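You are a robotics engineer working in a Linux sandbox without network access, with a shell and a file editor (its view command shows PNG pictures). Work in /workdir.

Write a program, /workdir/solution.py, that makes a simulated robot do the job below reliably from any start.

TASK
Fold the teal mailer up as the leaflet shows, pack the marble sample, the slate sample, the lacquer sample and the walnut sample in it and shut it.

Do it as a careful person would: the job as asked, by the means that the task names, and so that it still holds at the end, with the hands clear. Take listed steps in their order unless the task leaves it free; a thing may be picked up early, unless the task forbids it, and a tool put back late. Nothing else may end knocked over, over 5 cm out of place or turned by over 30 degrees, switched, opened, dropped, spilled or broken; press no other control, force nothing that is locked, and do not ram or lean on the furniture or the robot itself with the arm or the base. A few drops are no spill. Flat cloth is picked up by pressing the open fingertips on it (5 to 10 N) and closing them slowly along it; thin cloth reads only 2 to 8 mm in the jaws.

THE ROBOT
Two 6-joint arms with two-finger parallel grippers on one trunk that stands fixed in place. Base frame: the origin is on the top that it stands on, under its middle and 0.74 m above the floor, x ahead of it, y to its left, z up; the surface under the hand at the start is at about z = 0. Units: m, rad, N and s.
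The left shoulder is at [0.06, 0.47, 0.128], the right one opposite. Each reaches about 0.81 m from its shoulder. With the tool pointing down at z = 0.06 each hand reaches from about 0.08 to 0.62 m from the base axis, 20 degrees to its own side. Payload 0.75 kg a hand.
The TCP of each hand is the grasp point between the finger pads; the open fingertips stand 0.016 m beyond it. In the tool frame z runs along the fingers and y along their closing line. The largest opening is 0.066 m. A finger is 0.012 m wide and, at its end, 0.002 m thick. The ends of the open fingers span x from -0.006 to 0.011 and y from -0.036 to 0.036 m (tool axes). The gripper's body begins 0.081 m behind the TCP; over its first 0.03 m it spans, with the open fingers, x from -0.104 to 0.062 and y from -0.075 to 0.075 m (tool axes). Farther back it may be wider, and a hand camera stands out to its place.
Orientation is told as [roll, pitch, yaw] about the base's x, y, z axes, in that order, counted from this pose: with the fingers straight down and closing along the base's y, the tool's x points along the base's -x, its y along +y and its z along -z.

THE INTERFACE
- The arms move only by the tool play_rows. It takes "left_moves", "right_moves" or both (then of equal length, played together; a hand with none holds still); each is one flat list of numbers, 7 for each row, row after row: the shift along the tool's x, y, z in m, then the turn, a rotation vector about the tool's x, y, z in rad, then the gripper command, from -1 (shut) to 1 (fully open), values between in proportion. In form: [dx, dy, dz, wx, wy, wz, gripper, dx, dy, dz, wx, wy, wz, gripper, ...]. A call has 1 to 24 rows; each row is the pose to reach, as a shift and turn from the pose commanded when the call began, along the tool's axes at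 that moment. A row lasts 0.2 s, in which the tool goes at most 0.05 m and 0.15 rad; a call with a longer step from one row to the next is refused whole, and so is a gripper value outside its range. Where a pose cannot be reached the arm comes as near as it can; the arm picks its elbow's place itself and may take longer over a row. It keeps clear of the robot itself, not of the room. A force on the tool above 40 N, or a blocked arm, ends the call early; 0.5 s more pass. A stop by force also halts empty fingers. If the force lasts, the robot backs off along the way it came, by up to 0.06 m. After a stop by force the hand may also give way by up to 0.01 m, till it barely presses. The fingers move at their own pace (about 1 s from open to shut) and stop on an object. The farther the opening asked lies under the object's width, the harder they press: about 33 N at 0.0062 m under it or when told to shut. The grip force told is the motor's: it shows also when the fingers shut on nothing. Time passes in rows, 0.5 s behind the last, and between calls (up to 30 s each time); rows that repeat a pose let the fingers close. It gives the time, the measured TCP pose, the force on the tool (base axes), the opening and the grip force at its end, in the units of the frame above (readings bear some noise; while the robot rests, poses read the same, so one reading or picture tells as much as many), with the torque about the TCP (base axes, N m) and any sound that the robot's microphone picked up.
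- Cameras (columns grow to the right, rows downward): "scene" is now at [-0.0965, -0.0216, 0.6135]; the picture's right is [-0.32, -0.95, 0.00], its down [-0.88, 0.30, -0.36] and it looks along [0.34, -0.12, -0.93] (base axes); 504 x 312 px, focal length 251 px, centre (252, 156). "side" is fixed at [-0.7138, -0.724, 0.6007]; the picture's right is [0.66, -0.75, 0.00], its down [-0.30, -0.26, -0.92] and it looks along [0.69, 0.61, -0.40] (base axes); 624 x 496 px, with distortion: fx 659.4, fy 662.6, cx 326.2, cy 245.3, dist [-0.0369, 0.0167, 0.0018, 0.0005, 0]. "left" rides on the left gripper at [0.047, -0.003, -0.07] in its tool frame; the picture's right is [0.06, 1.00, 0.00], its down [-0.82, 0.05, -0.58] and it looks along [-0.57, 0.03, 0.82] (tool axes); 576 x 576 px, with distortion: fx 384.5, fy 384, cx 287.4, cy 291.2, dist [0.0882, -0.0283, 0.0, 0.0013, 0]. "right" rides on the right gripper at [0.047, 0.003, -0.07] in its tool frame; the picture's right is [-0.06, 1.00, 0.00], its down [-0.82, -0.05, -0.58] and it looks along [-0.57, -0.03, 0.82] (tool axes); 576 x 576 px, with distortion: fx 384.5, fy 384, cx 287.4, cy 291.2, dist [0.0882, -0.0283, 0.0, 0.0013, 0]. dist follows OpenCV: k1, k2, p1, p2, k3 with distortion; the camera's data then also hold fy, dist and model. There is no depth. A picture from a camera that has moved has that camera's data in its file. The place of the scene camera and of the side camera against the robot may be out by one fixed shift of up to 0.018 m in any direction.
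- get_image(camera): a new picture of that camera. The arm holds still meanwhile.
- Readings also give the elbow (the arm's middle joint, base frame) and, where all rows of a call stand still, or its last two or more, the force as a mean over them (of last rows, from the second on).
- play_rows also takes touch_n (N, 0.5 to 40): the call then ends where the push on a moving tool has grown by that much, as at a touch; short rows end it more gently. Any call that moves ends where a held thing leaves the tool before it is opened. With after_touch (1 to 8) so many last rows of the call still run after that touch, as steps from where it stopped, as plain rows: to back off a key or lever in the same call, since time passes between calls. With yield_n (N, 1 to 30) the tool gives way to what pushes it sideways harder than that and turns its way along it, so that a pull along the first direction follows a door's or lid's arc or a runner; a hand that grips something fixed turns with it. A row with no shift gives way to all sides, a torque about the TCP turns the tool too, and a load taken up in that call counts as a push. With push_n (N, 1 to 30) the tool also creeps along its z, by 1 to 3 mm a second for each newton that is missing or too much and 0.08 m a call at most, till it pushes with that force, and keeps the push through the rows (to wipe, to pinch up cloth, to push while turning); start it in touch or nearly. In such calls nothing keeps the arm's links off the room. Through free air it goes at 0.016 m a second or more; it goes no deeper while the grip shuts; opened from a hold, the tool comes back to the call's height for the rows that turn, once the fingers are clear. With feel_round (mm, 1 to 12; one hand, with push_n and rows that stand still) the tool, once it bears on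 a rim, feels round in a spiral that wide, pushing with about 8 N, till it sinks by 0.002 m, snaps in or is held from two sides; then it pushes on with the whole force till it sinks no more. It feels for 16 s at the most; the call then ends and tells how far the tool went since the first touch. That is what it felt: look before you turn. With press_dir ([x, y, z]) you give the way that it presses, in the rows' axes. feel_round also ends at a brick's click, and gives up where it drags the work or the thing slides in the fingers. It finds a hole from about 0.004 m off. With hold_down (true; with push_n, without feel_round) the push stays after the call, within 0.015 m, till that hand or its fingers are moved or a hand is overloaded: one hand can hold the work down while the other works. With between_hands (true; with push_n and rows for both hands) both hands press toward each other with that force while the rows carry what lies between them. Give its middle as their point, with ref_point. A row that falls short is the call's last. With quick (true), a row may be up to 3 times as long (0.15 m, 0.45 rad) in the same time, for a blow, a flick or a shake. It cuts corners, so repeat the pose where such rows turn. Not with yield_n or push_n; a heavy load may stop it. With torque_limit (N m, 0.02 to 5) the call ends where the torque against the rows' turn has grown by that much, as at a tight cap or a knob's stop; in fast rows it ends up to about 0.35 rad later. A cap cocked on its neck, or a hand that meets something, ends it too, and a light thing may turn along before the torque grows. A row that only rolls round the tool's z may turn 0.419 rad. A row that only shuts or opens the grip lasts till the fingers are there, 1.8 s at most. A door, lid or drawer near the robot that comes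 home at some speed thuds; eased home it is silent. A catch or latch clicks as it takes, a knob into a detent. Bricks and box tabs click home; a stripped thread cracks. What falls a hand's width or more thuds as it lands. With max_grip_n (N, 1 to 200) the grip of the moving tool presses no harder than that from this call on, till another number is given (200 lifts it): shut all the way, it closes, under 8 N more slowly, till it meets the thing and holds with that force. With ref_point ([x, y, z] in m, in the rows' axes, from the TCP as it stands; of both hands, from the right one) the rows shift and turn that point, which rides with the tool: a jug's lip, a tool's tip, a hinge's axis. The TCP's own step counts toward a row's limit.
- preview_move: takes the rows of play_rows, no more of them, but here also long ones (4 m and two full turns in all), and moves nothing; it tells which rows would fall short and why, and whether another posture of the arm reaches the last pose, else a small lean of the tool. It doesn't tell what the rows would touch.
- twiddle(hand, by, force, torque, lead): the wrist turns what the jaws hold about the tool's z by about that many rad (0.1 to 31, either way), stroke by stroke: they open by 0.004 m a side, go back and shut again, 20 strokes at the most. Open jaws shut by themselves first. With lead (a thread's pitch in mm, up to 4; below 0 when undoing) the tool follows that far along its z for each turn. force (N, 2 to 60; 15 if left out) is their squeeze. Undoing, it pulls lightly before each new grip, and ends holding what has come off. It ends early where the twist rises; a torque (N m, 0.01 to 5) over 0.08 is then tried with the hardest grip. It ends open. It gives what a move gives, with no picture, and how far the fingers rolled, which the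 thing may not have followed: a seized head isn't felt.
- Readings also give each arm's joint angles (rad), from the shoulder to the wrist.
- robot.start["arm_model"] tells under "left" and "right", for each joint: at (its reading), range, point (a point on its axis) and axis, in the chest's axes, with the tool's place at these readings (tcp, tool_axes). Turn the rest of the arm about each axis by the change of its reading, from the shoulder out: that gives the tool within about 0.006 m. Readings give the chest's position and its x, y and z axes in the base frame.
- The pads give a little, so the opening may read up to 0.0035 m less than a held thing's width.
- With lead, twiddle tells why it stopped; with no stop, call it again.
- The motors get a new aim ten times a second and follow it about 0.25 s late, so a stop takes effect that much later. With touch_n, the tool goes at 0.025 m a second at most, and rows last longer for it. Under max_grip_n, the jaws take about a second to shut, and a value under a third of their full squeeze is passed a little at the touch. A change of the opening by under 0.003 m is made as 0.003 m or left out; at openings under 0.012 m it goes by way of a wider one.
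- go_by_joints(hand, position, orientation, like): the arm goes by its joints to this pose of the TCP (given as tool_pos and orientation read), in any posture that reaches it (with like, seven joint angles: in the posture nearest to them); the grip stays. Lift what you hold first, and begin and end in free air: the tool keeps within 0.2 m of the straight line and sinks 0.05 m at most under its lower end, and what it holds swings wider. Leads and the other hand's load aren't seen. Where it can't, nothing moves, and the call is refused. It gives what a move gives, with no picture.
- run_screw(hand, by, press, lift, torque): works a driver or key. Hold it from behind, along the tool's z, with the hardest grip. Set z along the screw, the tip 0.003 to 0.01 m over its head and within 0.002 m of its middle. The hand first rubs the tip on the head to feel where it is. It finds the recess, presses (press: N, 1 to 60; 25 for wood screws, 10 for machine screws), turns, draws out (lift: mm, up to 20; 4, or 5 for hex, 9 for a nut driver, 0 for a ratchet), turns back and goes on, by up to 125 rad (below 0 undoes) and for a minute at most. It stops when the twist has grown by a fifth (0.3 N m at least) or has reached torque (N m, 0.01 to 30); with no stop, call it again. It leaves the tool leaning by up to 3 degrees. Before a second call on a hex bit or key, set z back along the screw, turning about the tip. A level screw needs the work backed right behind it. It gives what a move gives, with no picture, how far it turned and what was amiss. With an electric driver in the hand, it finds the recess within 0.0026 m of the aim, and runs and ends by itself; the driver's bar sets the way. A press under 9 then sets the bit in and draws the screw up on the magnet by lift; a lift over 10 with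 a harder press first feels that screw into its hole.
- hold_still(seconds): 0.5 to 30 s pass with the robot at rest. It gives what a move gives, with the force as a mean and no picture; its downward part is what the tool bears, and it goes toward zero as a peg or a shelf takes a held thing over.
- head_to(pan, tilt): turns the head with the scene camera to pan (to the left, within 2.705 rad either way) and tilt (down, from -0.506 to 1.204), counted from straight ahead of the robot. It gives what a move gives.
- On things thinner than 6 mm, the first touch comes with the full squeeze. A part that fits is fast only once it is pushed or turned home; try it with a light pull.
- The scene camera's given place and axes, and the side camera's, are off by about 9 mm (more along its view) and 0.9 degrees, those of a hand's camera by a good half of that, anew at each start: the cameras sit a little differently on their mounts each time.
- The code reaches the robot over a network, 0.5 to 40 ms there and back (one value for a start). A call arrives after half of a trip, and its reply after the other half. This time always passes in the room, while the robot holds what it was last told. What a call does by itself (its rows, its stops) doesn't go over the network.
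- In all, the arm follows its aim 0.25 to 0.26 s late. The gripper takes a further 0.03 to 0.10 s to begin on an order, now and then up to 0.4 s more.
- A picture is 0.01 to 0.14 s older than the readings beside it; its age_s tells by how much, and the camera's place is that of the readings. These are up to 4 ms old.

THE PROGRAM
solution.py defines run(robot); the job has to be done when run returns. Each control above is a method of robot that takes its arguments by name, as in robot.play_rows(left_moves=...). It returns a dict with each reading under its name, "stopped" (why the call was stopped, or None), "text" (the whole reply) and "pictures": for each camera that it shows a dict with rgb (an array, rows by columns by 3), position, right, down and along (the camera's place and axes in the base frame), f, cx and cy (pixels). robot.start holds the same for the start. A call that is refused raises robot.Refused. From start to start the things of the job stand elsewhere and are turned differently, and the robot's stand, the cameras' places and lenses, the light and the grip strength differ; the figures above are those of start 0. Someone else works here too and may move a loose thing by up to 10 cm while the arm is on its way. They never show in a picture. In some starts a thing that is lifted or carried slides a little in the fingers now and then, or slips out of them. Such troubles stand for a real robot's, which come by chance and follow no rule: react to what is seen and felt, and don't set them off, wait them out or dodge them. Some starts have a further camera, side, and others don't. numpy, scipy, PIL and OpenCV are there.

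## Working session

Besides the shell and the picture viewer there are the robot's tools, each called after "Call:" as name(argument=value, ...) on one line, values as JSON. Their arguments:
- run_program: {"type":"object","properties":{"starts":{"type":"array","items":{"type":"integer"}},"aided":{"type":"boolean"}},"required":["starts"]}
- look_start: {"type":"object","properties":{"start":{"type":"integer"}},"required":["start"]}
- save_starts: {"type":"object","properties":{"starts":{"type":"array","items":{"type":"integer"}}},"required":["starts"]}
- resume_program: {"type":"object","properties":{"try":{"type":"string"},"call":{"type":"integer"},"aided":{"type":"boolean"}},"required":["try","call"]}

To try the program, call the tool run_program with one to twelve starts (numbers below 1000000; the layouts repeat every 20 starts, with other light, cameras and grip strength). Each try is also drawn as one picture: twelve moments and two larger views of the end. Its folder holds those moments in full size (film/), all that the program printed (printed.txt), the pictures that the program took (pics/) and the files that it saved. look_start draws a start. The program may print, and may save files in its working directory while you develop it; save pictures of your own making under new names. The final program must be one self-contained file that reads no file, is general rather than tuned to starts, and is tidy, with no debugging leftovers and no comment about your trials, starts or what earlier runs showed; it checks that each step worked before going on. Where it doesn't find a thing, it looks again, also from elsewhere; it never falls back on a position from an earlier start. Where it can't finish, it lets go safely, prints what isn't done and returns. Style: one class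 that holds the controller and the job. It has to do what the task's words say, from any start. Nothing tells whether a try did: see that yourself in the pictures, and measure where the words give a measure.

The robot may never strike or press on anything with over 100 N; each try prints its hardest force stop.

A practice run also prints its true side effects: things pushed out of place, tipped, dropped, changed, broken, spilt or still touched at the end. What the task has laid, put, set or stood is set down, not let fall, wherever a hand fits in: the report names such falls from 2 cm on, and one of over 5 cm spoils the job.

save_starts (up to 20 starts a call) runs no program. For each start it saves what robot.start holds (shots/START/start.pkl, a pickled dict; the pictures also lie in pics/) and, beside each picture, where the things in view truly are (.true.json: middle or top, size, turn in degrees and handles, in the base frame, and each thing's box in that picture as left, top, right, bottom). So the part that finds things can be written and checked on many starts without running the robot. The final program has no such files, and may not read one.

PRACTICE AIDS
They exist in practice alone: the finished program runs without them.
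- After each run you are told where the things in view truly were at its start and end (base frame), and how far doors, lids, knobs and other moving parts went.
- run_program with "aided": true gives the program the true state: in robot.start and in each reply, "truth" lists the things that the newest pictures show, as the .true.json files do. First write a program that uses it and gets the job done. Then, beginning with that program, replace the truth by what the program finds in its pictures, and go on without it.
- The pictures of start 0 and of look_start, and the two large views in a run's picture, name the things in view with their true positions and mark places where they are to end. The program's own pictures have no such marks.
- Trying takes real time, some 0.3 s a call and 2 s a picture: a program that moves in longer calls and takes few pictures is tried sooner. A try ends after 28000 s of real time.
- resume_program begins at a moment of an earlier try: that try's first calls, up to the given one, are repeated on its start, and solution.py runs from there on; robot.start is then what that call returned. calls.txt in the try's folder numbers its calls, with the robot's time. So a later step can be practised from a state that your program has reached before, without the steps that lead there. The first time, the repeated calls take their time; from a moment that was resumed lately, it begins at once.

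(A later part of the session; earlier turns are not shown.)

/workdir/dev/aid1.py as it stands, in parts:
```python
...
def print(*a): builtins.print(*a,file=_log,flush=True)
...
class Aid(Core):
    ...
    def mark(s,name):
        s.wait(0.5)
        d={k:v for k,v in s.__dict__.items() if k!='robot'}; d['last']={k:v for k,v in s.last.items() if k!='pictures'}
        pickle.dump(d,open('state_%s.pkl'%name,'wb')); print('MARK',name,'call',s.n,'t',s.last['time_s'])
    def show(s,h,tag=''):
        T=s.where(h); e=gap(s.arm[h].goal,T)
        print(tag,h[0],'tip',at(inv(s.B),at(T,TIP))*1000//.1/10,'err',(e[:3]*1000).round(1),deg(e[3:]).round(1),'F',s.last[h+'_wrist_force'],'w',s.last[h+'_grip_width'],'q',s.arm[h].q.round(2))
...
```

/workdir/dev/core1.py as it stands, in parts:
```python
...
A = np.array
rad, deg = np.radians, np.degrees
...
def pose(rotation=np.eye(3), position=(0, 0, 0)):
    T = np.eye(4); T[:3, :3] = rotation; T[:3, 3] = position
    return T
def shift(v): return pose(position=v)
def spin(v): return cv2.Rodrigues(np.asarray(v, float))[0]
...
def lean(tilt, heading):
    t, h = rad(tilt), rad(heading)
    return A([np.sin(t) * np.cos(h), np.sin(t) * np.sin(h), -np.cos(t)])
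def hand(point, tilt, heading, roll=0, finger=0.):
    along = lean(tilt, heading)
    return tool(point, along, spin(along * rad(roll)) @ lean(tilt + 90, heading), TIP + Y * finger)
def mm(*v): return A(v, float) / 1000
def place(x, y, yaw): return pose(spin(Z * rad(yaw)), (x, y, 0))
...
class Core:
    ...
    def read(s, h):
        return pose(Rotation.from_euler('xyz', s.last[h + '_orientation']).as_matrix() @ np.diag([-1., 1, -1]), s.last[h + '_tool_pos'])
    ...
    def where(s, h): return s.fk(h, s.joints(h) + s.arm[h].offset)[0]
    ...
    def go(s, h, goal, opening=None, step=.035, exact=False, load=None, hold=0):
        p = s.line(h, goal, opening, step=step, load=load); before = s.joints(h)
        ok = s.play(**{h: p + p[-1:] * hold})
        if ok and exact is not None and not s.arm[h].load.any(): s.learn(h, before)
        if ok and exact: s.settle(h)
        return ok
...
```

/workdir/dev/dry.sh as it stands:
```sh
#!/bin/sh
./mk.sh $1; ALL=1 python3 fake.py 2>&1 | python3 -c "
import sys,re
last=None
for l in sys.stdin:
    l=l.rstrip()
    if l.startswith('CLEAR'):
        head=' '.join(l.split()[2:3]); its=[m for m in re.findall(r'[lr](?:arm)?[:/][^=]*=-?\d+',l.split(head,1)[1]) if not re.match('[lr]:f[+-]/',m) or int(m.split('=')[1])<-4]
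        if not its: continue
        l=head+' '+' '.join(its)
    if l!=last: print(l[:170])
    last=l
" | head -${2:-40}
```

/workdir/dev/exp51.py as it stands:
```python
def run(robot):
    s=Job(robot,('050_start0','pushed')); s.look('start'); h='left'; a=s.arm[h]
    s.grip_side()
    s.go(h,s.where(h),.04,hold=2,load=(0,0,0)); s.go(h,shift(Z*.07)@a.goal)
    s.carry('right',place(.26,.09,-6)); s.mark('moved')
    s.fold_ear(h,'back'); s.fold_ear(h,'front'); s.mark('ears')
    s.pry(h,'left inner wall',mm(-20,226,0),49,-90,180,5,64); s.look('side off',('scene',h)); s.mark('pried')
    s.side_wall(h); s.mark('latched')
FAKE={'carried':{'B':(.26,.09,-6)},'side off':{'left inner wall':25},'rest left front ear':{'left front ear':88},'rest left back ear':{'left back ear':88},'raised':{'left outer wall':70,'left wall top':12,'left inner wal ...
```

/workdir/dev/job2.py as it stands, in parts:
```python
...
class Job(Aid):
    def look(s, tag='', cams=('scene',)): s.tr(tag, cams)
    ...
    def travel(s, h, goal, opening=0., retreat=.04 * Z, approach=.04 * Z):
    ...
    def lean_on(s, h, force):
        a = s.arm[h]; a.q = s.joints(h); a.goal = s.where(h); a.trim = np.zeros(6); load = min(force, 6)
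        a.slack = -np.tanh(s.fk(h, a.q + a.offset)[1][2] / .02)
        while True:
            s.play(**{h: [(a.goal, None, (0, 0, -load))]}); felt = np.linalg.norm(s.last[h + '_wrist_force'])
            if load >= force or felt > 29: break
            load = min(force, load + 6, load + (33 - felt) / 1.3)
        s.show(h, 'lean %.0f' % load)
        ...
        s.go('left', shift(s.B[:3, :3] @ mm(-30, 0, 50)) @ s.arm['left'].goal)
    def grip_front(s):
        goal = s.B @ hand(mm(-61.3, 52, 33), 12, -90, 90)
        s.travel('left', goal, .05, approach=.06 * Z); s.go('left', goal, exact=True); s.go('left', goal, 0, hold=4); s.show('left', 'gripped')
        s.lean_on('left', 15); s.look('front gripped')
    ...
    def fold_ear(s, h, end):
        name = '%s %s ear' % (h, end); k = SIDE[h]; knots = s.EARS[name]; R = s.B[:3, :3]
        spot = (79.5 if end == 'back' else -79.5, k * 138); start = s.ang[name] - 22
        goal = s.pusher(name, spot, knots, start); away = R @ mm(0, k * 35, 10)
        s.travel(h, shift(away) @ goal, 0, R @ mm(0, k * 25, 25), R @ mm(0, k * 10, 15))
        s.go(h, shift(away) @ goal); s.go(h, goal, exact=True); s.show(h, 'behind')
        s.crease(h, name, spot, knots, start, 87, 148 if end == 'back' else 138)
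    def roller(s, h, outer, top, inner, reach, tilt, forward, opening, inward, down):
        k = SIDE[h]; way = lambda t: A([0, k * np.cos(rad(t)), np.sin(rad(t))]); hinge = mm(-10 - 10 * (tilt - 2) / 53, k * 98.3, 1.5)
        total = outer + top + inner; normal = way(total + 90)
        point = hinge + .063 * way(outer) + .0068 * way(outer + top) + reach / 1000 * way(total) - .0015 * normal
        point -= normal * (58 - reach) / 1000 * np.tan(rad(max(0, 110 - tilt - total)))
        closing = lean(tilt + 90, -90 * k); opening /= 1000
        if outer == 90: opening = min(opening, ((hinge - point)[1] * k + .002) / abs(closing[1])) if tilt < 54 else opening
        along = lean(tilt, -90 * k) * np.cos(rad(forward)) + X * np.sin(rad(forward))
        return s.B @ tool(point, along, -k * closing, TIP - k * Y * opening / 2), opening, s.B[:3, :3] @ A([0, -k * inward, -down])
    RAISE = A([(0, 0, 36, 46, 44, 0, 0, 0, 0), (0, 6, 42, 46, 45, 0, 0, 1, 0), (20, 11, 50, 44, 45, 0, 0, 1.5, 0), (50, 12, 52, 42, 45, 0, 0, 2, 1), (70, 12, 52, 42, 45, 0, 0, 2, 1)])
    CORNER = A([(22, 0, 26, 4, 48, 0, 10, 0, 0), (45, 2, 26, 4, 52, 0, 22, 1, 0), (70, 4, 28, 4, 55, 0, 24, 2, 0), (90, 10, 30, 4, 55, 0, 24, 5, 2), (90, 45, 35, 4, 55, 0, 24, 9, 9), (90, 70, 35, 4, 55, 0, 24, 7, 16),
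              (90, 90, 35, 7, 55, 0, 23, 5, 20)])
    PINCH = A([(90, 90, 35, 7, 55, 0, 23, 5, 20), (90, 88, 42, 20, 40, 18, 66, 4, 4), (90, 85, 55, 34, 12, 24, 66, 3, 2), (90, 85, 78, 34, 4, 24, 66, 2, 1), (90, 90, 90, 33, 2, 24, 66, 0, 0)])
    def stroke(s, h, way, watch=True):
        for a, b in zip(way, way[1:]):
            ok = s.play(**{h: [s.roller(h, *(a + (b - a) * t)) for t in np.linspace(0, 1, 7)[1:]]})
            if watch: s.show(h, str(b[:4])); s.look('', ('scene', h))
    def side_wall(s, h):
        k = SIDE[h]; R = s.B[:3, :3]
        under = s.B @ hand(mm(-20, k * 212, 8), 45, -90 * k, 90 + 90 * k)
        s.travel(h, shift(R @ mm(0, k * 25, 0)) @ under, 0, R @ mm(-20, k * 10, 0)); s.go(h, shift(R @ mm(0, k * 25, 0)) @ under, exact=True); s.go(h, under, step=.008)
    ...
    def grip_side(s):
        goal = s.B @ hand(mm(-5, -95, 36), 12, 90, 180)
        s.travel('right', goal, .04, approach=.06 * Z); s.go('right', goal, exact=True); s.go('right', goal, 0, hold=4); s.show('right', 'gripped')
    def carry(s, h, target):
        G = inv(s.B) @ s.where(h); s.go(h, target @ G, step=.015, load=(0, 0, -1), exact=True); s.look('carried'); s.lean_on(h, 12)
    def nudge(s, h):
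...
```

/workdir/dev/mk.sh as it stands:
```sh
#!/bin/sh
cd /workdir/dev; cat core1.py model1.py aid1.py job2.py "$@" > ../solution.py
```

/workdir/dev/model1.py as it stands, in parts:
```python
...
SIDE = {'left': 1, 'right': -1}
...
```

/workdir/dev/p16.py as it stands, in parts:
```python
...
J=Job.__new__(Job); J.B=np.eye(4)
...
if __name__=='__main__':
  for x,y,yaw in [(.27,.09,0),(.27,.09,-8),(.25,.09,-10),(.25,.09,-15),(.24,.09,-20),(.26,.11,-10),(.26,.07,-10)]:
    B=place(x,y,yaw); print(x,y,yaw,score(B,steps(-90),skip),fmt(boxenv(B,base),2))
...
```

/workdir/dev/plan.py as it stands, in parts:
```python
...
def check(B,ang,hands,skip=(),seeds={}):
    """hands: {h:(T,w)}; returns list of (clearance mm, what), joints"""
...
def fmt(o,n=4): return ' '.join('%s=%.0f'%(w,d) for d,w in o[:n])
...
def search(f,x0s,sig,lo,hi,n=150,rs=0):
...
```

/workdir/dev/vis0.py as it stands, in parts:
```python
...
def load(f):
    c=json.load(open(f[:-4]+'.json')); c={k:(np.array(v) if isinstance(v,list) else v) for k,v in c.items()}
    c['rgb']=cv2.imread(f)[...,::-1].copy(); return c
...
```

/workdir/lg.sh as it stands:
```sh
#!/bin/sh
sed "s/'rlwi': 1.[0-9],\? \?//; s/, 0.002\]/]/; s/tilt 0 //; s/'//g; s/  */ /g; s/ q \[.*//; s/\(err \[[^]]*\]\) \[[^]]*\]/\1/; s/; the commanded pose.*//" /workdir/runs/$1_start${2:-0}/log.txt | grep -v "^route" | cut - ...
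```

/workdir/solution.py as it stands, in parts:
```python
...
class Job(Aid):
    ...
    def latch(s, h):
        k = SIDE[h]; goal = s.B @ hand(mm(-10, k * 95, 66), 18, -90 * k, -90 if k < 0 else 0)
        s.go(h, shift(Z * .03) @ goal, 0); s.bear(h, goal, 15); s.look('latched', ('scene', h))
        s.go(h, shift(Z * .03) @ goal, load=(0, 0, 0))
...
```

```bash
cd /workdir/dev; python3 - <<'E'
s=open('job2.py').read()
s=s.replace("tilt, forward, opening, inward, down):","tilt, forward, opening, inward, down, roll=0):")
s=s.replace("""        closing = lean(tilt + 90, -90 * k); opening /= 1000
""","""        along = lean(tilt, -90 * k) * np.cos(rad(forward)) + X * np.sin(rad(forward))
        closing = spin(along * rad(roll * k)) @ lean(tilt + 90, -90 * k); opening /= 1000
""").replace("""        along = lean(tilt, -90 * k) * np.cos(rad(forward)) + X * np.sin(rad(forward))
        return""","        return")
open('job2.py','w').write(s)
E
cat > p18.py <<'E'
from p16 import *
import sys
def path(x):
    W=np.c_[J.PINCH,np.zeros(5)].copy(); W[1,[4,5,9]]=x[0:3]; W[2,[4,5,9]]=x[3:6]; W[3,[5,9]]=x[6:8]; W[4,5]=x[8]; W[0,[4,5,9]]=x[10:13]
    return [a+(b-a)*t for a,b in zip(W,W[1:]) for t in(0,.33,.67)]+[W[-1]]
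def f(x,show=0):
    B=place(.26,.09,x[9]); seeds={}; tot=0; worst=(99,'')
    for row in path(x):
        T,w,_=J.roller('left',*row); ang={**base,'left outer wall':row[0],'left wall top':row[1],'left inner wall':row[2]}
        o,Q=check(B,ang,{'left':(B@T,w)},skip=skip,seeds=seeds); seeds=Q
        o.append(((Q['left'][4]-.4)*80,'sing')); o.sort(); worst=min(worst,o[0]); tot+=sum(np.exp(-np.clip(d,-60,99)/6) for d,w in o[:5])
        if show: print(row.round(),Q['left'].round(2),fmt(o,3))
    return np.log(tot)+abs(x[[2,5,7,12]]).sum()*.004,worst
x0=[40,18,0,12,24,0,24,0,24,-6,55,0,0]; f(A(x0,float),1)
k=float(sys.argv[1])
r=search(f,[[30,5,k*20,12,20,k*15,24,0,24,-6,52,0,0]],A([4,4,5,3,3,5,2,3,1,3,1,3,3]),[15,-10,-35,6,0,-35,15,-15,15,-14,48,-10,-15],[45,35,35,18,35,35,30,15,30,3,55,10,15],n=200)[0]; print(r); f(A(r[1]),1)
E
python3 p18.py 1 > /tmp/a.txt & python3 p18.py -1 > /tmp/b.txt; wait; cat /tmp/a.txt; tail -14 /tmp/b.txt
```

```text
[90. 90. 35.  7. 55.  0. 23.  5. 20.  0.] [ 0.48  0.05  2.5   1.48  0.87 -0.83] l:d405/left lid wing=15 l:fold=20 l:f+/front wall=29
[90. 89. 37. 11. 50.  6. 37.  5. 15.  0.] [ 0.57 -0.03  2.55  1.54  0.69 -0.8 ] l:d405/left lid wing=13 l:fold=15 sing=23
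[90. 89. 40. 16. 45. 12. 52.  4.  9.  0.] [ 0.68 -0.09  2.57  1.6   0.48 -0.76] sing=7 l:d405/left lid wing=7 l:fold=13
[90. 88. 42. 20. 40. 18. 66.  4.  4.  0.] [ 0.81 -0.13  2.59  1.68  0.27 -0.76] sing=-11 l:d405/left lid wing=10 l:fold=11
[90. 87. 46. 25. 31. 20. 66.  4.  3.  0.] [ 0.93 -0.13  2.51  0.52  0.16  0.43] sing=-19 l:d405/left lid wing=10 l:f-/front wall=15
[90. 86. 51. 29. 21. 22. 66.  3.  3.  0.] [ 1.03 -0.1   2.42 -0.32  0.31  1.28] sing=-7 l:d405/left lid wing=13 l:f-/front wall=14
[90. 85. 55. 34. 12. 24. 66.  3.  2.  0.] [ 1.12 -0.04  2.33 -0.53  0.51  1.48] l:d405/tuck flap=7 sing=9 l:f+/front wall=11
[90. 85. 63. 34.  9. 24. 66.  3.  2.  0.] [ 1.13 -0.02  2.31 -0.54  0.56  1.48] l:d405/tuck flap=6 l:d405/lid=11 l:f+/front wall=11
[90. 85. 70. 34.  7. 24. 66.  2.  1.  0.] [ 1.14 -0.    2.29 -0.54  0.61  1.47] l:d405/tuck flap=6 l:d405/lid=9 l:f+/front wall=10
[90. 85. 78. 34.  4. 24. 66.  2.  1.  0.] [ 1.15  0.02  2.27 -0.55  0.66  1.47] l:d405/tuck flap=5 l:d405/lid=8 l:f+/front wall=10
[90. 87. 82. 34.  3. 24. 66.  1.  1.  0.] [ 1.16  0.02  2.26 -0.55  0.67  1.47] l:d405/tuck flap=5 l:d405/lid=8 l:f+/front wall=10
[90. 88. 86. 33.  3. 24. 66.  1.  0.  0.] [ 1.16  0.02  2.26 -0.56  0.68  1.47] l:d405/tuck flap=5 l:d405/lid=7 l:f+/front wall=10
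[90. 90. 90. 33.  2. 24. 66.  0.  0.  0.] [ 1.16  0.02  2.26 -0.56  0.69  1.46] l:d405/tuck flap=4 l:d405/lid=7 l:d405/left lid wing=10
(np.float64(2.35), [15.0, 21.0, -0.0, 6.0, 30.0, 5.0, 26.0, 1.0, 29.0, -11.0, 51.0, 6.0, -0.0], -1, 'sing')
[90. 90. 35.  7. 51.  6. 23.  5. 20.  0.] [ 0.51  0.01  2.48  1.42  0.79 -0.78] l:d405/left lid wing=15 l:fold=22 l:f+/front wall=28
[90. 89. 37. 11. 39. 11. 37.  5. 15.  0.] [ 0.66 -0.09  2.46  1.15  0.54 -0.42] l:d405/left lid wing=1 sing=11 l:fold=24
[90. 89. 40. 16. 27. 16. 52.  4.  9.  0.] [ 0.84 -0.12  2.4   0.49  0.39  0.3 ] sing=-1 l:d405/left lid wing=5 l:d405/lid=24
[90. 88. 42. 20. 15. 21. 66.  4.  4.  0.] [ 1.01 -0.09  2.33 -0.21  0.47  1.03] sing=6 l:d405/tuck flap=10 l:d405/lid=12
[90. 87. 46. 25. 12. 24. 66.  4.  3.  2.] [ 1.06 -0.07  2.33 -0.41  0.49  1.21] sing=7 l:d405/tuck flap=7 l:d405/lid=17
[90. 86. 51. 29.  9. 27. 66.  3.  3.  3.] [ 1.12 -0.04  2.32 -0.59  0.53  1.37] sing=10 l:f+/front wall=14 l:f-/front wall=14
[90. 85. 55. 34.  6. 30. 66.  3.  2.  5.] [ 1.17 -0.01  2.32 -0.74  0.57  1.49] l:f-/front wall=9 l:f+/front wall=11 sing=14
[90. 85. 63. 34.  5. 29. 66.  3.  2.  4.] [ 1.16 -0.    2.31 -0.69  0.58  1.46] l:f-/front wall=9 l:f+/front wall=10 sing=14
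[90. 85. 70. 34.  5. 27. 66.  2.  1.  2.] [ 1.14  0.    2.3  -0.64  0.59  1.43] l:f-/front wall=8 l:f+/front wall=9 l:d405/tuck flap=14
[90. 85. 78. 34.  4. 26. 66.  2.  1.  1.] [ 1.13  0.01  2.29 -0.6   0.6   1.4 ] l:f+/front wall=8 l:f-/front wall=8 l:d405/tuck flap=11
[90. 87. 82. 34.  3. 27. 66.  1.  1.  1.] [ 1.14  0.01  2.3  -0.64  0.6   1.45] l:f-/front wall=7 l:f+/front wall=8 l:d405/tuck flap=13
[90. 88. 86. 33.  3. 28. 66.  1.  0.  0.] [ 1.15  0.01  2.3  -0.68  0.61  1.49] l:f-/front wall=6 l:f+/front wall=7 l:d405/tuck flap=15
[90. 90. 90. 33.  2. 29. 66.  0.  0.  0.] [ 1.16  0.01  2.31 -0.72  0.62  1.54] l:f-/front wall=5 l:f+/front wall=7 l:d405/tuck flap=17
(np.float64(2.25), [26.0, 4.0, -35.0, 8.0, 29.0, -3.0, 28.0, 5.0, 26.0, -3.0, 53.0, -4.0, -0.0], 1, 'l:d405/left lid wing')
[90. 90. 35.  7. 53. -4. 23.  5. 20. -0.] [ 0.5   0.03  2.49  1.41  0.86 -0.72] l:d405/left lid wing=12 l:fold=21 l:f+/front wall=31
[ 90.  89.  37.  11.  44.  -1.  37.   5.  15. -12.] [ 0.6  -0.04  2.46  1.23  0.7  -0.25] l:d405/left lid wing=11 l:fold=24 sing=24
[ 90.  89.  40.  16.  35.   1.  52.   4.   9. -23.] [ 0.72 -0.08  2.42  0.92  0.58  0.35] l:d405/left lid wing=12 sing=14 l:f+/front wall=23
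[ 90.  88.  42.  20.  26.   4.  66.   4.   4. -35.] [ 0.84 -0.09  2.37  0.52  0.55  1.01] sing=12 l:f+/front wall=15 l:d405/left lid wing=16
[ 90.  87.  46.  25.  20.  12.  66.   4.   3. -24.] [ 0.97 -0.1   2.36  0.08  0.47  1.32] l:d405/left lid wing=2 sing=6 l:f+/front wall=14
[ 90.  86.  51.  29.  14.  21.  66.   3.   3. -14.] [ 1.11 -0.06  2.34 -0.41  0.51  1.66] l:d405/left lid wing=8 sing=9 l:f+/front wall=11
[90. 85. 55. 34.  8. 29. 66.  3.  2. -3.] [ 1.23 -0.01  2.32 -0.74  0.64  1.82] l:f+/front wall=8 l:f-/front wall=9 l:d405/tuck flap=18
[90. 85. 63. 34.  7. 29. 66.  3.  2. -0.] [ 1.22  0.    2.3  -0.72  0.65  1.75] l:f-/front wall=8 l:f+/front wall=8 l:d405/tuck flap=18
[90. 85. 70. 34.  5. 28. 66.  2.  1.  2.] [ 1.22  0.01  2.29 -0.71  0.67  1.68] l:f-/front wall=7 l:f+/front wall=9 l:d405/tuck flap=17
[90. 85. 78. 34.  4. 28. 66.  2.  1.  5.] [ 1.22  0.02  2.28 -0.69  0.69  1.61] l:f-/front wall=6 l:f+/front wall=10 l:d405/tuck flap=16
[90. 87. 82. 34.  3. 27. 66.  1.  1.  3.] [ 1.21  0.03  2.28 -0.67  0.7   1.61] l:f-/front wall=6 l:f+/front wall=9 l:d405/tuck flap=14
[90. 88. 86. 33.  3. 27. 66.  1.  0.  2.] [ 1.21  0.03  2.27 -0.65  0.71  1.61] l:f-/front wall=7 l:f+/front wall=8 l:d405/tuck flap=12
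[90. 90. 90. 33.  2. 26. 66.  0.  0.  0.] [ 1.2   0.03  2.27 -0.63  0.72  1.61] l:f+/front wall=8 l:f-/front wall=8 l:d405/tuck flap=10
```

```bash
cd /workdir/dev; python3 - <<'E'
s=open('job2.py').read()
s=s.replace("""(90, 88, 42, 20, 40, 18, 66, 4, 4), (90, 85, 55, 34, 12, 24, 66, 3, 2), (90, 85, 78, 34, 4, 24, 66, 2, 1), (90, 90, 90, 33, 2, 24, 66, 0, 0)])""",
"""(90, 89, 37, 12, 40, 9, 66, 5, 5), (90, 88, 42, 20, 16, 20, 66, 4, 3), (90, 85, 55, 34, 8, 26, 66, 3, 2), (90, 85, 78, 34, 4, 26, 66, 2, 1), (90, 90, 90, 33, 2, 26, 66, 0, 0)])""")
s=s.replace("s.B @ hand(mm(-10, k * 95, 66), 18, -90 * k, -90 if k < 0 else 0)","s.B @ hand(mm(-22, k * 95, 66), 18, -90 * k, -90)")
open('job2.py','w').write(s)
E
sed -i 's/(.26,.09,-6)/(.245,.09,-10)/g' exp51.py; ./dry.sh exp51.py 60 | grep -v "f[+-]/left inner\|f-/left wall top\|f-/left outer"
```

```text
route right cost 0.12 trials 6 rows 12 ends [0.022 0.011]
MARK moved call 363 t 419.99999999999994
route left cost 0.31 trials 17 rows 23 ends [0.03  0.012]
play<crease<fold_ear:434 l:f+/left back ear=-7 l:f-/left back ear=-6 l:rail/left lid wing=4
play<crease<fold_ear:434 l:cube/left lid wing=5
play<crease<fold_ear:434 l:cube/left lid wing=-3
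route left cost 0.48 trials 27 rows 39 ends [0.03  0.021]
play<go<fold_ear:433 l:fold=6
play<crease<fold_ear:434 l:f+/left front ear=-7 l:f-/left front ear=-7
play<crease<fold_ear:434 l:f+/left back ear=-6
play<crease<fold_ear:434 l:f-/left front ear=-6 l:f-/front wall=-5
MARK ears call 385 t 487.3999999999999
route left cost 0.14 trials 6 rows 14 ends [0.022 0.018]
MARK pried call 396 t 507.09999999999997
route left cost 0.08 trials 6 rows 8 ends [0.025 0.012]
play<go<side_wall:455 l/leaf=2
MARK half call 409 t 526.3000000000002
MARK corner call 417 t 545.0000000000005
play<stroke<side_wall:460 l:d405/left lid wing=-2
play<stroke<side_wall:460 l:d405/tuck flap=4
MARK rolled call 427 t 559.0000000000007
play<go<bear<latch<side_wall:464 l:rail/left lid wing=-1
play<lean_on<bear<latch<side_wall:464 l:rail/left lid wing=-1
play<go<latch<side_wall:464 l:rail/left lid wing=3
MARK latched call 435 t 568.0000000000009
 time 568.0000000000009
```

```bash
cd /workdir/dev; sed -i 's/s.B @ hand(mm(-22, k \* 95, 66), 18, -90 \* k, -90)/s.B @ hand(mm(-33, k * 95, 66), 14, -90 * k, 90 * k)/' job2.py; ./dry.sh exp51.py 60 | tail -5
```

```text
play<go<bear<latch<side_wall:464 l:rail/left lid wing=-1
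play<lean_on<bear<latch<side_wall:464 l:rail/left lid wing=-1
play<go<latch<side_wall:464 l:rail/left lid wing=3
MARK latched call 435 t 568.0000000000009
 time 568.0000000000009
```

Call:
resume_program(try="050_start0", call=353, aided=true)

```text
start 0: the program ran to its end; ended at 595 s after 154 calls; force stops 0; side effects: mailer right side is still touched; mailer right inner is still touched; mailer left dust is still touched; picture: runs/051_start0/film.png
truly, at the start (base frame, m): teal mailer middle [0.125, 0.146, 0.002], turned -92.0 degrees; marble sample middle [0.141, -0.23, 0.014], turned 179.0 degrees; teal mailer inside top [0.129, 0.146, 0.003], turned -92.0 degrees; slate sample middle [0.056, -0.318, 0.014], turned 179.0 degrees; lacquer sample middle [0.063, -0.225, 0.014], turned 173.0 degrees; walnut sample middle [0.134, -0.324, 0.014], turned 173.0 degrees; fingertip towel middle [0.454, 0.679, 0.019], its own corners [[0.475, 0.755, 0.003], [0.546, 0.674, 0.003], [0.334, 0.617, 0.003], [0.465, 0.736, 0.029]], 33% lying open; teal mailer left lid wing middle [0.315, 0.249, 0.002], turned to 0.0 degrees (shut 90.0, open 0.0); blue pyjama top middle [0.324, -0.4, 0.029], its own corners (two of the hem, then the upper outer ends) [[0.372, -0.42, 0.002], [0.306, -0.414, 0.001], [0.238, -0.42, 0.001], [0.389, -0.362, 0.001]], the middle of its top edge [0.269, -0.385, 0.022], 20% lying open; fingertip towel middle [0.28, 0.71, 0.023], its own corners [[0.336, 0.695, 0.003], [0.292, 0.608, 0.003], [0.227, 0.621, 0.003], [0.358, 0.745, 0.003]], 27% lying open; teal mailer left back ear middle [0.222, 0.265, 0.002], turned to 0.0 degrees (shut 90.0, open 0.0); teal mailer left inner wall middle [0.133, 0.345, 0.002], turned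 to 0.0 degrees (shut 90.0, open 0.0); teal mailer left wall top middle [0.132, 0.311, 0.002], turned to 0.0 degrees (shut 90.0, open 0.0); sample board middle [0.098, -0.274, 0.005], turned 176.0 degrees; teal mailer left outer wall middle [0.13, 0.276, 0.002], turned to 0.0 degrees (shut 90.0, open 0.0); teal mailer tuck flap middle [0.397, 0.135, 0.002], turned to -0.0 degrees (shut 90.0, open 0.0)
truly, at the end (base frame, m): teal mailer middle [0.237, 0.082, 0.016], turned -98.0 degrees; marble sample middle [0.141, -0.23, 0.014], turned 179.0 degrees; teal mailer inside top [0.241, 0.081, 0.017], turned -98.0 degrees; slate sample middle [0.056, -0.318, 0.014], turned 179.0 degrees; lacquer sample middle [0.063, -0.225, 0.014], turned 173.0 degrees; walnut sample middle [0.134, -0.324, 0.014], turned 173.0 degrees; teal mailer right wall top middle [0.223, -0.02, 0.065], turned to 84.5 degrees (shut 90.0, open 0.0); teal mailer right inner wall middle [0.224, -0.013, 0.035], turned to 95.9 degrees (shut 90.0, open 0.0); teal mailer right outer wall middle [0.223, -0.019, 0.033], turned to 89.6 degrees (shut 90.0, open 0.0); teal mailer left front ear middle [0.189, 0.207, 0.063], turned to -5.0 degrees (shut 90.0, open 0.0); teal mailer left back ear middle [0.3, 0.188, 0.063], turned to 30.2 degrees (shut 90.0, open 0.0); teal mailer left outer wall middle [0.255, 0.21, 0.03], turned to -8.3 degrees (shut 90.0, open 0.0); teal mailer left lid wing middle [0.311, 0.164, 0.154], turned to 10.7 degrees (shut 90.0, open 0.0); teal mailer right lid wing middle [0.284, -0.053, 0.122], turned to 1.1 degrees (shut 90.0, open 0.0); teal mailer left wall top middle [0.259, 0.244, 0.032], turned to 27.9 degrees (shut 90.0, open 0.0); teal mailer left inner wall middle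 [0.263, 0.268, 0.055], turned to 17.9 degrees (shut 90.0, open 0.0)
truly, parts that move: teal mailer left lid wing turns from 90 (shut) to 0 (open) degrees: 0 at the start, 0 to 31.7 on the way, 10.7 at the end; teal mailer left back ear turns from 90 (shut) to 0 (open) degrees: 0 at the start, -21.6 to 60.8 on the way, 30.2 at the end; teal mailer left inner wall turns from 90 (shut) to 0 (open) degrees: 0 at the start, -5.8 to 40.5 on the way, 17.9 at the end; teal mailer left wall top turns from 90 (shut) to 0 (open) degrees: 0 at the start, -6.7 to 74.8 on the way, 27.9 at the end; teal mailer left outer wall turns from 90 (shut) to 0 (open) degrees: 0 at the start, -23.4 to 2.5 on the way, -8.3 at the end; teal mailer tuck flap turns from 90 (shut) to 0 (open) degrees: -0 at the start, -0.9 to -0 on the way, -0.9 at the end; teal mailer right front ear turns from 90 (shut) to 0 (open) degrees: 89.6 at the start, 89.5 to 90 on the way, 89.5 at the end; teal mailer right inner wall turns from 90 (shut) to 0 (open) degrees: 108.8 at the start, 93.5 to 108.8 on the way, 95.9 at the end
```

```bash
cd /workdir; ./lg.sh 051 | sed 's/rfe: [0-9.]*,\? \?//; s/rbe: [0-9.]*,\? \?//; s/riwa: [0-9.]*,\? \?//; s/rowa: [0-9.]*,\? \?//; s/rwat: [0-9.]*,\? \?//'
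```

```text
TR start t 405.4 [0.276, 0.193] 0.7 {fwa: 90.2, lfe: -15.6, lowa: 0.8, l: 0.9}
gripped r tip [ -6.2 -94.9 38. ] err [-1.1 0.2 2. ] F [-1.5, 1.0, -0.2] w 0.0114
TR carried t 422.5 [0.249, 0.095, 0.021] -9.8 tilt 11 {lfe: -15.6, fwa: 90.3}
lean 12 r tip [ -5.3 -100.9 38. ] err [-0.1 -0.4 -0.2] F [0.3, 1.5, 16.3] w 0.0084
MARK moved call 370 t 424.9
behind l tip [ 98.1 137.2 17.3] err [ 4.6 6.9 -1.7] F [6.9, 14.4, 4.4] w 0.0
 TEXT stopped in row 1 (left hand): the arm was blocked
dwelt l tip [60. 88.6 17.5] err [ 0.5 -0.1 0.4] F [2.1, 0.1, 0.1] w 0.0
TR at 148 t 457.4 [0.233, 0.083, 0.013] -4.1 tilt 7 {lbe: 48.7, lowa: -7.9, bwa: 90.2, fwa: 90.2, llwi:
TR rest left back ear t 459.9 [0.199, 0.085, 0.014] 9.2 tilt 7 {lbe: 35.3, lowa: -8.2, bwa: 91.2, fwa: 
behind l tip [-94.9 125.2 20.7] err [-1.1 -0.4 -0.9] F [-0.3, 0.6, -2.6] w 0.0
dwelt l tip [-26.3 65.5 17.6] err [ 0.4 -1.2 0.2] F [-1.7, 1.1, -0.2] w 0.0
TR at 138 t 498.9 [0.241, 0.083, 0.017] -8.9 tilt 9 {fwa: 90.2, lfe: 4.0, lowa: -7.4, bwa: 90.6, l: -1.
TR rest left front ear t 501.7 [0.271, 0.073, 0.017] -20.8 tilt 9 {lfe: 24.1, lowa: -7.4, fwa: 91.2, bw
MARK ears call 409 t 502.7
lean 5 l tip [-21.9 218.4 25.8] err [-0. -0.1 0.1] F [2.2, 4.1, 15.1] w 0.0642
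slid l tip [-18.9 210.1 26.3] err [3.2 5.7 0.7] F [3.5, 14.8, 15.1] w 0.0651
pried l tip [-24.1 166.2 75.5] err [-4.7 -1.8 -5. ] F [0.2, 2.0, -3.9] w 0.0657
TR pried t 523.7 [0.243, 0.082, 0.019] -8.6 tilt 10 {liwa: 6.9, lwat: 7.7, lbe: 29.9, lowa: 2.1, fwa: 9
TR side off t 524.4 [0.243, 0.082, 0.019] -8.7 tilt 10 {liwa: 3.5, lwat: 3.7, lbe: 29.9, low
MARK pried call 427 t 525.5
 TEXT stopped in row 6 (left hand): the held thing left the tool
TR raised t 544.1 [0.235, 0.083, 0.015] -7.0 tilt 8 {lfe: 38.2, lbe: 30.7, llwi: 12.3, lowa:
TR released t 546.1 [0.235, 0.083, 0.015] -7.1 tilt 8 {liwa: 8.0, lwat: 17.0, lowa: -14.2, f
MARK half call 448 t 550.5
[45 2 26 4] l tip [-19.5 157.1 45.3] err [-0. 0.2 -0.3] F [-0.1, 0.9, -3.1] w 0.0228
TR t 552.8 [0.235, 0.083, 0.014] -7.4 tilt 7 {liwa: 12.4, lwat: 17.2, lowa: -11.5, lfe: 38.2
[70 4 28 4] l tip [-19.3 130.7 60.2] err [ 0.8 1.3 -1.2] F [-0.5, 2.2, -4.8] w 0.0228
TR t 554.5 [0.235, 0.083, 0.015] -6.8 tilt 8 {lowa: -10.1, lfe: 43.0, lwat: 19.4, liwa: 13.2
[90 10 30 4] l tip [-16.4 105.3 63.6] err [ 3.7 2.4 -1.6] F [-0.4, 6.6, 1.6] w 0.0225
TR t 556.3 [0.228, 0.084, 0.017] -4.1 tilt 9 {lfe: 71.5, lowa: -18.1, lbe: 30.7, lwat: 32.5,
[90 45 35 4] l tip [-21.7 98.5 56.8] err [-1.5 1.8 -4.4] F [0.9, 3.1, 2.1] w 0.0228
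TR t 558.0 [0.225, 0.084, 0.013] -2.1 tilt 7 {lfe: 38.2, lowa: -18.3, lbe: 30.6, lwat: 40.5,
[90 70 35 4] l tip [-24.4 103.4 42.8] err [ -3.9 8.4 -13.8] F [1.4, 2.1, 3.2] w 0.0228
TR t 559.8 [0.22, 0.083, 0.012] 0.0 tilt 6 {lfe: 38.2, lowa: -20.2, lbe: 30.6, lwat: 37.9, l
[90 90 35 7] l tip [-23.1 105.2 33.3] err [ -3.1 12.9 -17.8] F [2.5, 1.7, 1.6] w 0.0228
TR t 561.5 [0.217, 0.083, 0.011] 2.0 tilt 5 {lowa: -22.3, lfe: 38.2, lbe: 30.6, lwat: 38.3, 
TR dwelt t 570.1 [0.216, 0.083, 0.011] 2.3 tilt 5 {lowa: -21.9, lfe: 38.1, lbe: 30.6, lwat: 
MARK corner call 470 t 571.1
[90 89 37 12] l tip [-16.3 92.4 48.9] err [ 0.9 1.8 -1.6] F [1.5, 2.5, -0.8] w 0.0267
TR t 573.0 [0.209, 0.083, 0.012] 6.2 tilt 6 {lfe: 38.1, lbe: 30.6, lowa: -9.8, lwat: 45.6, l
 TEXT left hand out of reach, approached as far as the arm can: row 1 (row 1: the arm cant take that pose from this posture; short by 0.011 m and 0.08
[90 88 42 20] l tip [-5.1 91.2 49.9] err [0. 0. 0.] F [3.0, 0.7, 0.2] w 0.0267
TR t 573.8 [0.208, 0.083, 0.012] 7.0 tilt 6 {lfe: 38.1, lbe: 30.6, lowa: -9.7, lwat: 46.7, l
 TEXT left hand out of reach, approached as far as the arm can: row 1 (row 1: the arm cant take that pose from this posture; short by 0.006 m and 0.08
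[90 85 55 34] l tip [-3. 91.4 49.7] err [0. 0. 0.] F [1.4, 2.7, -0.8] w 0.0267
TR t 574.6 [0.207, 0.083, 0.013] 7.3 tilt 7 {lbe: 30.6, lfe: 38.1, lowa: -9.4, lwat: 46.6, l
 TEXT left hand out of reach, approached as far as the arm can: row 1 (row 1: the arm cant take that pose from this posture; short by 0.005 m and 0.08
[90 85 78 34] l tip [-2.8 91.4 49.1] err [0. 0. 0.] F [0.4, 2.3, -1.1] w 0.0297
TR t 575.4 [0.206, 0.083, 0.013] 7.4 tilt 7 {lbe: 30.6, lfe: 38.1, lowa: -9.2, lwat: 46.6, l
 TEXT left hand out of reach, approached as far as the arm can: row 1 (row 1: the arm cant take that pose from this posture; short by 0.005 m and 0.10
[90 90 90 33] l tip [-1.8 90.1 50. ] err [0. 0. 0.] F [1.5, 4.3, -0.4] w 0.0189
TR t 576.7 [0.206, 0.083, 0.013] 7.7 tilt 7 {lbe: 30.6, lfe: 38.1, lowa: -8.6, lwat: 47.5, l
pinched l tip [ 1.5 79.3 66. ] err [ 3.6 -9.8 10.6] F [2.1, -2.1, -1.5] w 0.0
TR pinched t 579.0 [0.226, 0.083, 0.011] -4.1 tilt 6 {lfe: 20.9, lowa: -7.9, lbe: 30.2, fwa:
TR let go t 582.1 [0.231, 0.083, 0.015] -6.5 tilt 8 {lfe: -15.6, lowa: -8.3, fwa: 87.6, liwa
MARK rolled call 494 t 583.2
lean 15 l tip [-20.4 103.3 51.8] err [-6.5 5.2 -9.6] F [0.5, -0.1, 2.3] w 0.0
TR latched t 592.6 [0.237, 0.082, 0.015] -8.0 tilt 8 {lfe: -5.0, lowa: -8.3, lwat: 27.9, lbe
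MARK latched call 507 t 594.6
```

```bash
cd /workdir/dev; python3 - <<'E'
s=open('job2.py').read()
a=s.index("    def grip_front(s):"); b=s.index("    EARS =")
s=s[:a]+"""    def grip_front(s, h='left'):
        k = SIDE[h]; goal = s.B @ hand(mm(-61.3, k * 50, 33), 12 if k > 0 else 20, -90 * k, 90)
        s.travel(h, goal, .05, approach=.06 * Z); s.go(h, goal, exact=True); s.go(h, goal, 0, hold=4); s.show(h, 'gripped')
        if k > 0: s.lean_on(h, 15); s.look('front gripped')
"""+s[b:]
s=s.replace("s.look('carried'); s.lean_on(h, 12)","s.look('carried'); s.lean_on(h, 18)")
open('job2.py','w').write(s)
s=open('exp51.py').read()
s=s.replace("""    s.grip_side()
    s.go(h,s.where(h),.04,hold=2,load=(0,0,0)); s.go(h,shift(Z*.07)@a.goal)
""","""    s.go(h,s.where(h),.04,hold=2,load=(0,0,0)); s.go(h,shift(Z*.07)@a.goal); s.go(h,shift(Y*.1)@a.goal)
    s.grip_front('right')
""").replace("s.fold_ear(h,'back'); s.fold_ear(h,'front'); s.mark('ears')","s.fold_ear(h,'back'); s.fold_ear(h,'front'); s.mark('ears')\n    if min(s.ang['left front ear'],s.ang['left back ear'])<75: return")
s=s.replace("(.245,.09,-10)","(.25,.09,-10)")
open('exp51.py','w').write(s)
E
./dry.sh exp51.py 60 | grep -v "f[+-]/left inner\|f-/left wall top\|f-/left outer"
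cat > ../lg.sh <<'E'
#!/bin/sh
# lg.sh run [start] [regex of angle names to hide]
sed "s/'rlwi': 1.[0-9],\? \?//; s/, 0.002\]/]/; s/tilt 0 //; s/'//g; s/  */ /g; s/ q \[.*//; s/\(err \[[^]]*\]\) \[[^]]*\]/\1/; s/; the commanded pose.*//" /workdir/runs/$1_start${2:-0}/log.txt | sed -E "s/\b(${3:-zzz}): [-0-9.]*,? ?//g" | grep -v "^route" | cut -c1-160
E
```

```text
route right cost 0.21 trials 6 rows 21 ends [0.022 0.03 ]
play<go<carry:473 r:f+/right inner wall=-6 r:f+/right wall top=-6 r:f+/front wall=-5
MARK moved call 366 t 425.2999999999999
route left cost 0.13 trials 4 rows 11 ends [0.03  0.007]
play<go<fold_ear:433 l/leaf=4
play<go<fold_ear:433 l/leaf=5
play<crease<fold_ear:434 l:f+/left back ear=-7 l:f-/left back ear=-6 l:rail/left lid wing=4
play<crease<fold_ear:434 l:cube/left lid wing=5
play<crease<fold_ear:434 l:cube/left lid wing=-3
route left cost 0.46 trials 27 rows 39 ends [0.03  0.021]
play<crease<fold_ear:434 l:f+/left front ear=-7 l:f-/left front ear=-6
play<crease<fold_ear:434 l:f+/left back ear=-6
play<crease<fold_ear:434 l:f-/left front ear=-6 l:f-/front wall=-5
MARK ears call 387 t 488.99999999999983
route left cost 0.14 trials 6 rows 14 ends [0.022 0.013]
play<go<bear<pry:348 l/leaf=3
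play<lean_on<bear<pry:348 l/leaf=3
play<go<pry:349 l/leaf=3
MARK pried call 398 t 508.6999999999999
route left cost 0.03 trials 0 rows 3 ends [0.025 0.007]
play<go<side_wall:455 l/leaf=3
play<go<side_wall:455 l/leaf=-3
play<stroke<side_wall:456 l/leaf=5
play<go<side_wall:458 l/leaf=4
play<go<side_wall:458 l/leaf=6
MARK half call 411 t 526.3000000000001
MARK corner call 419 t 545.0000000000003
play<stroke<side_wall:460 l:d405/left lid wing=-2
play<stroke<side_wall:460 l:d405/tuck flap=5
MARK rolled call 429 t 559.0000000000006
play<go<bear<latch<side_wall:464 l:rail/left lid wing=-1
play<lean_on<bear<latch<side_wall:464 l:rail/left lid wing=-1
play<go<latch<side_wall:464 l:rail/left lid wing=3
MARK latched call 437 t 568.0000000000008
 time 568.0000000000008
```

Call:
resume_program(try="050_start0", call=353, aided=true)

```text
start 0: the program ran to its end; ended at 495 s after 53 calls; force stops 0; side effects: mailer front is still touched; mailer left front ear is still touched; picture: runs/052_start0/film.png
truly, at the start (base frame, m): teal mailer middle [0.125, 0.146, 0.002], turned -92.0 degrees; marble sample middle [0.141, -0.23, 0.014], turned 179.0 degrees; teal mailer inside top [0.129, 0.146, 0.003], turned -92.0 degrees; slate sample middle [0.056, -0.318, 0.014], turned 179.0 degrees; lacquer sample middle [0.063, -0.225, 0.014], turned 173.0 degrees; walnut sample middle [0.134, -0.324, 0.014], turned 173.0 degrees; fingertip towel middle [0.454, 0.679, 0.019], its own corners [[0.475, 0.755, 0.003], [0.546, 0.674, 0.003], [0.334, 0.617, 0.003], [0.465, 0.736, 0.029]], 33% lying open; teal mailer left lid wing middle [0.315, 0.249, 0.002], turned to 0.0 degrees (shut 90.0, open 0.0); blue pyjama top middle [0.324, -0.4, 0.029], its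 own corners (two of the hem, then the upper outer ends) [[0.372, -0.42, 0.002], [0.306, -0.414, 0.001], [0.238, -0.42, 0.001], [0.389, -0.362, 0.001]], the middle of its top edge [0.269, -0.385, 0.022], 20% lying open; fingertip towel middle [0.28, 0.71, 0.023], its own corners [[0.336, 0.695, 0.003], [0.292, 0.608, 0.003], [0.227, 0.621, 0.003], [0.358, 0.745, 0.003]], 27% lying open; teal mailer left back ear middle [0.222, 0.265, 0.002], turned to 0.0 degrees (shut 90.0, open 0.0); teal mailer left inner wall middle [0.133, 0.345, 0.002], turned to 0.0 degrees (shut 90.0, open 0.0); teal mailer left wall top middle [0.132, 0.311, 0.002], turned to 0.0 degrees (shut 90.0, open 0.0); sample board middle [0.098, -0.274, 0.005], turned 176.0 degrees; teal mailer left outer wall middle [0.13, 0.276, 0.002], turned to 0.0 degrees (shut 90.0, open 0.0); teal mailer tuck flap middle [0.397, 0.135, 0.002], turned to -0.0 degrees (shut 90.0, open 0.0)
truly, at the end (base frame, m): teal mailer middle [0.26, 0.075, 0.002], turned -103.0 degrees; marble sample middle [0.141, -0.23, 0.014], turned 179.0 degrees; teal mailer inside top [0.264, 0.075, 0.003], turned -103.0 degrees; slate sample middle [0.056, -0.318, 0.014], turned 179.0 degrees; lacquer sample middle [0.063, -0.225, 0.014], turned 173.0 degrees; walnut sample middle [0.134, -0.324, 0.014], turned 173.0 degrees; teal mailer right front ear middle [0.206, -0.01, 0.031], turned to 89.6 degrees (shut 90.0, open 0.0); teal mailer front wall middle [0.201, 0.089, 0.033], turned to 91.0 degrees (shut 90.0, open 0.0); teal mailer right inner wall middle [0.239, -0.014, 0.035], turned to 98.6 degrees (shut 90.0, open 0.0); teal mailer right wall top middle [0.239, -0.017, 0.065], turned to 80.6 degrees (shut 90.0, open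 0.0); teal mailer right outer wall middle [0.238, -0.02, 0.033], turned to 89.6 degrees (shut 90.0, open 0.0); teal mailer back wall middle [0.32, 0.062, 0.033], turned to 89.7 degrees (shut 90.0, open 0.0); teal mailer right lid wing middle [0.294, -0.046, 0.126], turned to 1.3 degrees (shut 90.0, open 0.0); teal mailer lid middle [0.32, 0.062, 0.125], turned to 0.6 degrees (shut 90.0, open 0.0); teal mailer left front ear middle [0.233, 0.207, 0.032], turned to 10.2 degrees (shut 90.0, open 0.0); teal mailer left back ear middle [0.315, 0.163, 0.032], turned to 84.6 degrees (shut 90.0, open 0.0)
truly, parts that move: teal mailer left lid wing turns from 90 (shut) to 0 (open) degrees: 0 at the start, 0 to 0.2 on the way, 0.2 at the end; teal mailer left back ear turns from 90 (shut) to 0 (open) degrees: 0 at the start, -19.3 to 148.8 on the way, 84.6 at the end; teal mailer left inner wall turns from 90 (shut) to 0 (open) degrees: 0 at the start, 0 to 0 on the way, -0 at the end; teal mailer left wall top turns from 90 (shut) to 0 (open) degrees: 0 at the start, 0 to 0 on the way, 0 at the end; teal mailer left outer wall turns from 90 (shut) to 0 (open) degrees: 0 at the start, 0 to 0.8 on the way, 0.3 at the end; teal mailer tuck flap turns from 90 (shut) to 0 (open) degrees: -0 at the start, -1 to -0 on the way, -1 at the end; teal mailer right wall top turns from 90 (shut) to 0 (open) degrees: 80.5 at the start, 80.5 to 80.6 on the way, 80.6 at the end; teal mailer front wall turns from 90 (shut) to 0 (open) degrees: 90.2 at the start, 90.2 to 91 on the way, 91 at the end
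```

```bash
cd /workdir; ./lg.sh 052 0 'rfe|rbe|riwa|rowa|rwat|tf'
```

```text
TR start t 405.4 [0.276, 0.193] 0.7 {fwa: 90.2, lfe: -15.6, lowa: 0.8, l: 0.9}
gripped r tip [-61.4 -48.3 36.5] err [-0.1 1.6 3.4] F [0.8, 4.6, -1.4] w 0.0018
 TEXT right hand out of reach, approached as far as the arm can: row 1 (row 1: joint 6 at its end (1 is at the shoulder); short by 0.004 m and 0.017 rad)
TR carried t 426.8 [0.252, 0.09] -8.5 {fwa: 90.2, bwa: 88.1, lfe: -15.6, l: 0.8}
lean 18 r tip [-64.1 -51.1 36.5] err [-1.8 -2.7 -0. ] F [3.1, 7.0, 17.0] w 0.0018
MARK moved call 372 t 430.1
behind l tip [ 95.2 131.6 16.9] err [ 1. 2. -2.2] F [3.1, 2.7, 2.9] w 0.0
dwelt l tip [32.2 58.3 18.5] err [-0.1 0.1 -0.4] F [2.9, -1.9, -1.7] w 0.0
TR at 148 t 460.7 [0.248, 0.082] -9.6 {lbe: 144.3, fwa: 90.4, bwa: 89.7, lfe: -15.6}
TR rest left back ear t 463.1 [0.248, 0.082] -9.5 {lbe: 85.0, fwa: 90.4, lfe: -15.6, }
 TEXT left hand out of reach, approached as far as the arm can: row 9 (row 9: the arm cant take that pose from this posture; short by 0.014 m and 0.07 rad)
 ik miss 0.128
 TEXT stopped in row 23 (left hand): the arm was blocked (arm near the robots body)
 ik miss 0.236
 TEXT left hand out of reach, approached as far as the arm can: row 7 (row 7: the arm would meet the robots body; short by 0.007 m and 0.052 rad)
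behind l tip [-160.6 321.6 138. ] err [0. 0. 0.] F [-3.9, -1.3, -4.7] w 0.0
 ik miss 0.362
 TEXT left hand out of reach, approached as far as the arm can: row 1 (row 1: joint 2, 5 at its end (1 is at the shoulder); short by 0.018 m and 0.14 rad)
dwelt l tip [-160.5 321.9 139.1] err [0.1 0.2 0.9] F [-3.5, -1.3, -2.4] w 0.0
TR at 138 t 492.7 [0.26, 0.075] -12.8 {fwa: 91.0, bwa: 89.7, l: 0.6, lfe: 10.2, lbe: 84.6}
 ik miss 0.365
 TEXT left hand out of reach, approached as far as the arm can: row 1 (row 1: joint 2, 5 at its end (1 is at the shoulder); short by 0.016 m and 0.122 rad)
TR rest left front ear t 493.6 [0.26, 0.075] -12.8 {fwa: 91.0, bwa: 89.7, l: 0.6, lfe: 10.2, lbe: 84.6}
MARK ears call 406 t 494.6
```

```bash
cd /workdir/dev; grep -n "route\|TEXT" ../runs/052_start0/log.txt | head; python3 - <<'E'
import pickle,numpy as np
np.set_printoptions(precision=2,suppress=True,linewidth=200)
f=open('/workdir/runs/052_start0/rec.pkl','rb'); R=[]
try:
    while 1: R.append(pickle.load(f))
except EOFError: pass
for r in R:
    if r[1]=='left' and 386<=r[0]<=396: print(r[0],r[2],r[3])
m=pickle.load(open('/workdir/shots/0/start.pkl','rb'))['arm_model']['left']; print(np.array(m['range']).T)
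E
sed -n 388,394p ../runs/052_start0/calls.txt | cut -c1-200
```

```text
2:route right cost 0.21 trials 6 rows 21 ends [0.022 0.03 ]
4:   TEXT right hand out of reach, approached as far as the arm can: row 1 (row 1: joint 6 at its end (1 is at the shoulder); short by 0.004 m and 0.017 rad)
8:route left cost 0.20 trials 8 rows 13 ends [0.03  0.011]
13:route left cost 0.47 trials 27 rows 39 ends [0.029 0.021]
14:   TEXT left hand out of reach, approached as far as the arm can: row 9 (row 9: the arm can't take that pose from this posture; short by 0.014 m and 0.07 rad)
16:   TEXT stopped in row 23 (left hand): the arm was blocked (arm near the robot's body); the commanded pose is now the measured one
18:   TEXT left hand out of reach, approached as far as the arm can: row 7 (row 7: the arm would meet the robot's body; short by 0.007 m and 0.052 rad)
21:   TEXT left hand out of reach, approached as far as the arm can: row 1 (row 1: joint 2, 5 at its end (1 is at the shoulder); short by 0.018 m and 0.14 rad)
25:   TEXT left hand out of reach, approached as far as the arm can: row 1 (row 1: joint 2, 5 at its end (1 is at the shoulder); short by 0.016 m and 0.122 rad)
386 [0.78 0.11 2.43 1.92 0.36 2.38] [0.78 0.11 2.44 1.93 0.36 2.37]
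387 [0.78 0.11 2.44 1.92 0.36 2.38] [0.78 0.11 2.44 1.93 0.36 2.37]
388 [0.78 0.11 2.44 1.92 0.36 2.38] [0.78 0.11 2.44 1.93 0.36 2.37]
389 [0.78 0.11 2.44 1.92 0.36 2.38] [0.78 0.11 2.44 1.93 0.36 2.37]
390 [0.64 0.07 2.54 1.88 0.49 2.34] [0.63 0.06 2.55 1.89 0.49 2.34]
391 [0.64 0.07 2.54 1.88 0.49 2.34] [0.63 0.06 2.55 1.89 0.49 2.34]
392 [0.64 0.07 2.54 1.88 0.49 2.34] [0.63 0.06 2.55 1.89 0.49 2.34]
393 [ 0.53 -0.06  2.56  1.6   0.53  2.58] [ 0.53 -0.07  2.56  1.61  0.53  2.58]
394 [ 0.14 -0.88  2.34  0.18  0.82  1.35] [ 0.6  -0.34  2.61  0.7   0.83 -2.78]
395 [-0.18 -1.12  2.08  0.36  0.86  0.53] [ 0.6  -0.34  2.61  0.7   0.83 -2.78]
396 [-1.41 -1.82  2.59  0.76  2.2   1.28] [ 0.65 -0.27  2.62  0.76  0.75  3.03]
[[-3.05 -1.82  0.    0.03 -3.05 -1.83 -3.05]
 [ 3.05  1.22  0.    3.11  3.05  2.2   3.05]]
388 460.7 s get_image
389 460.7 s get_image
390 463.1 s play_rows
391 463.1 s get_image
392 463.2 s get_image
393 464.2 s play_rows
394 469.9 s play_rows
```

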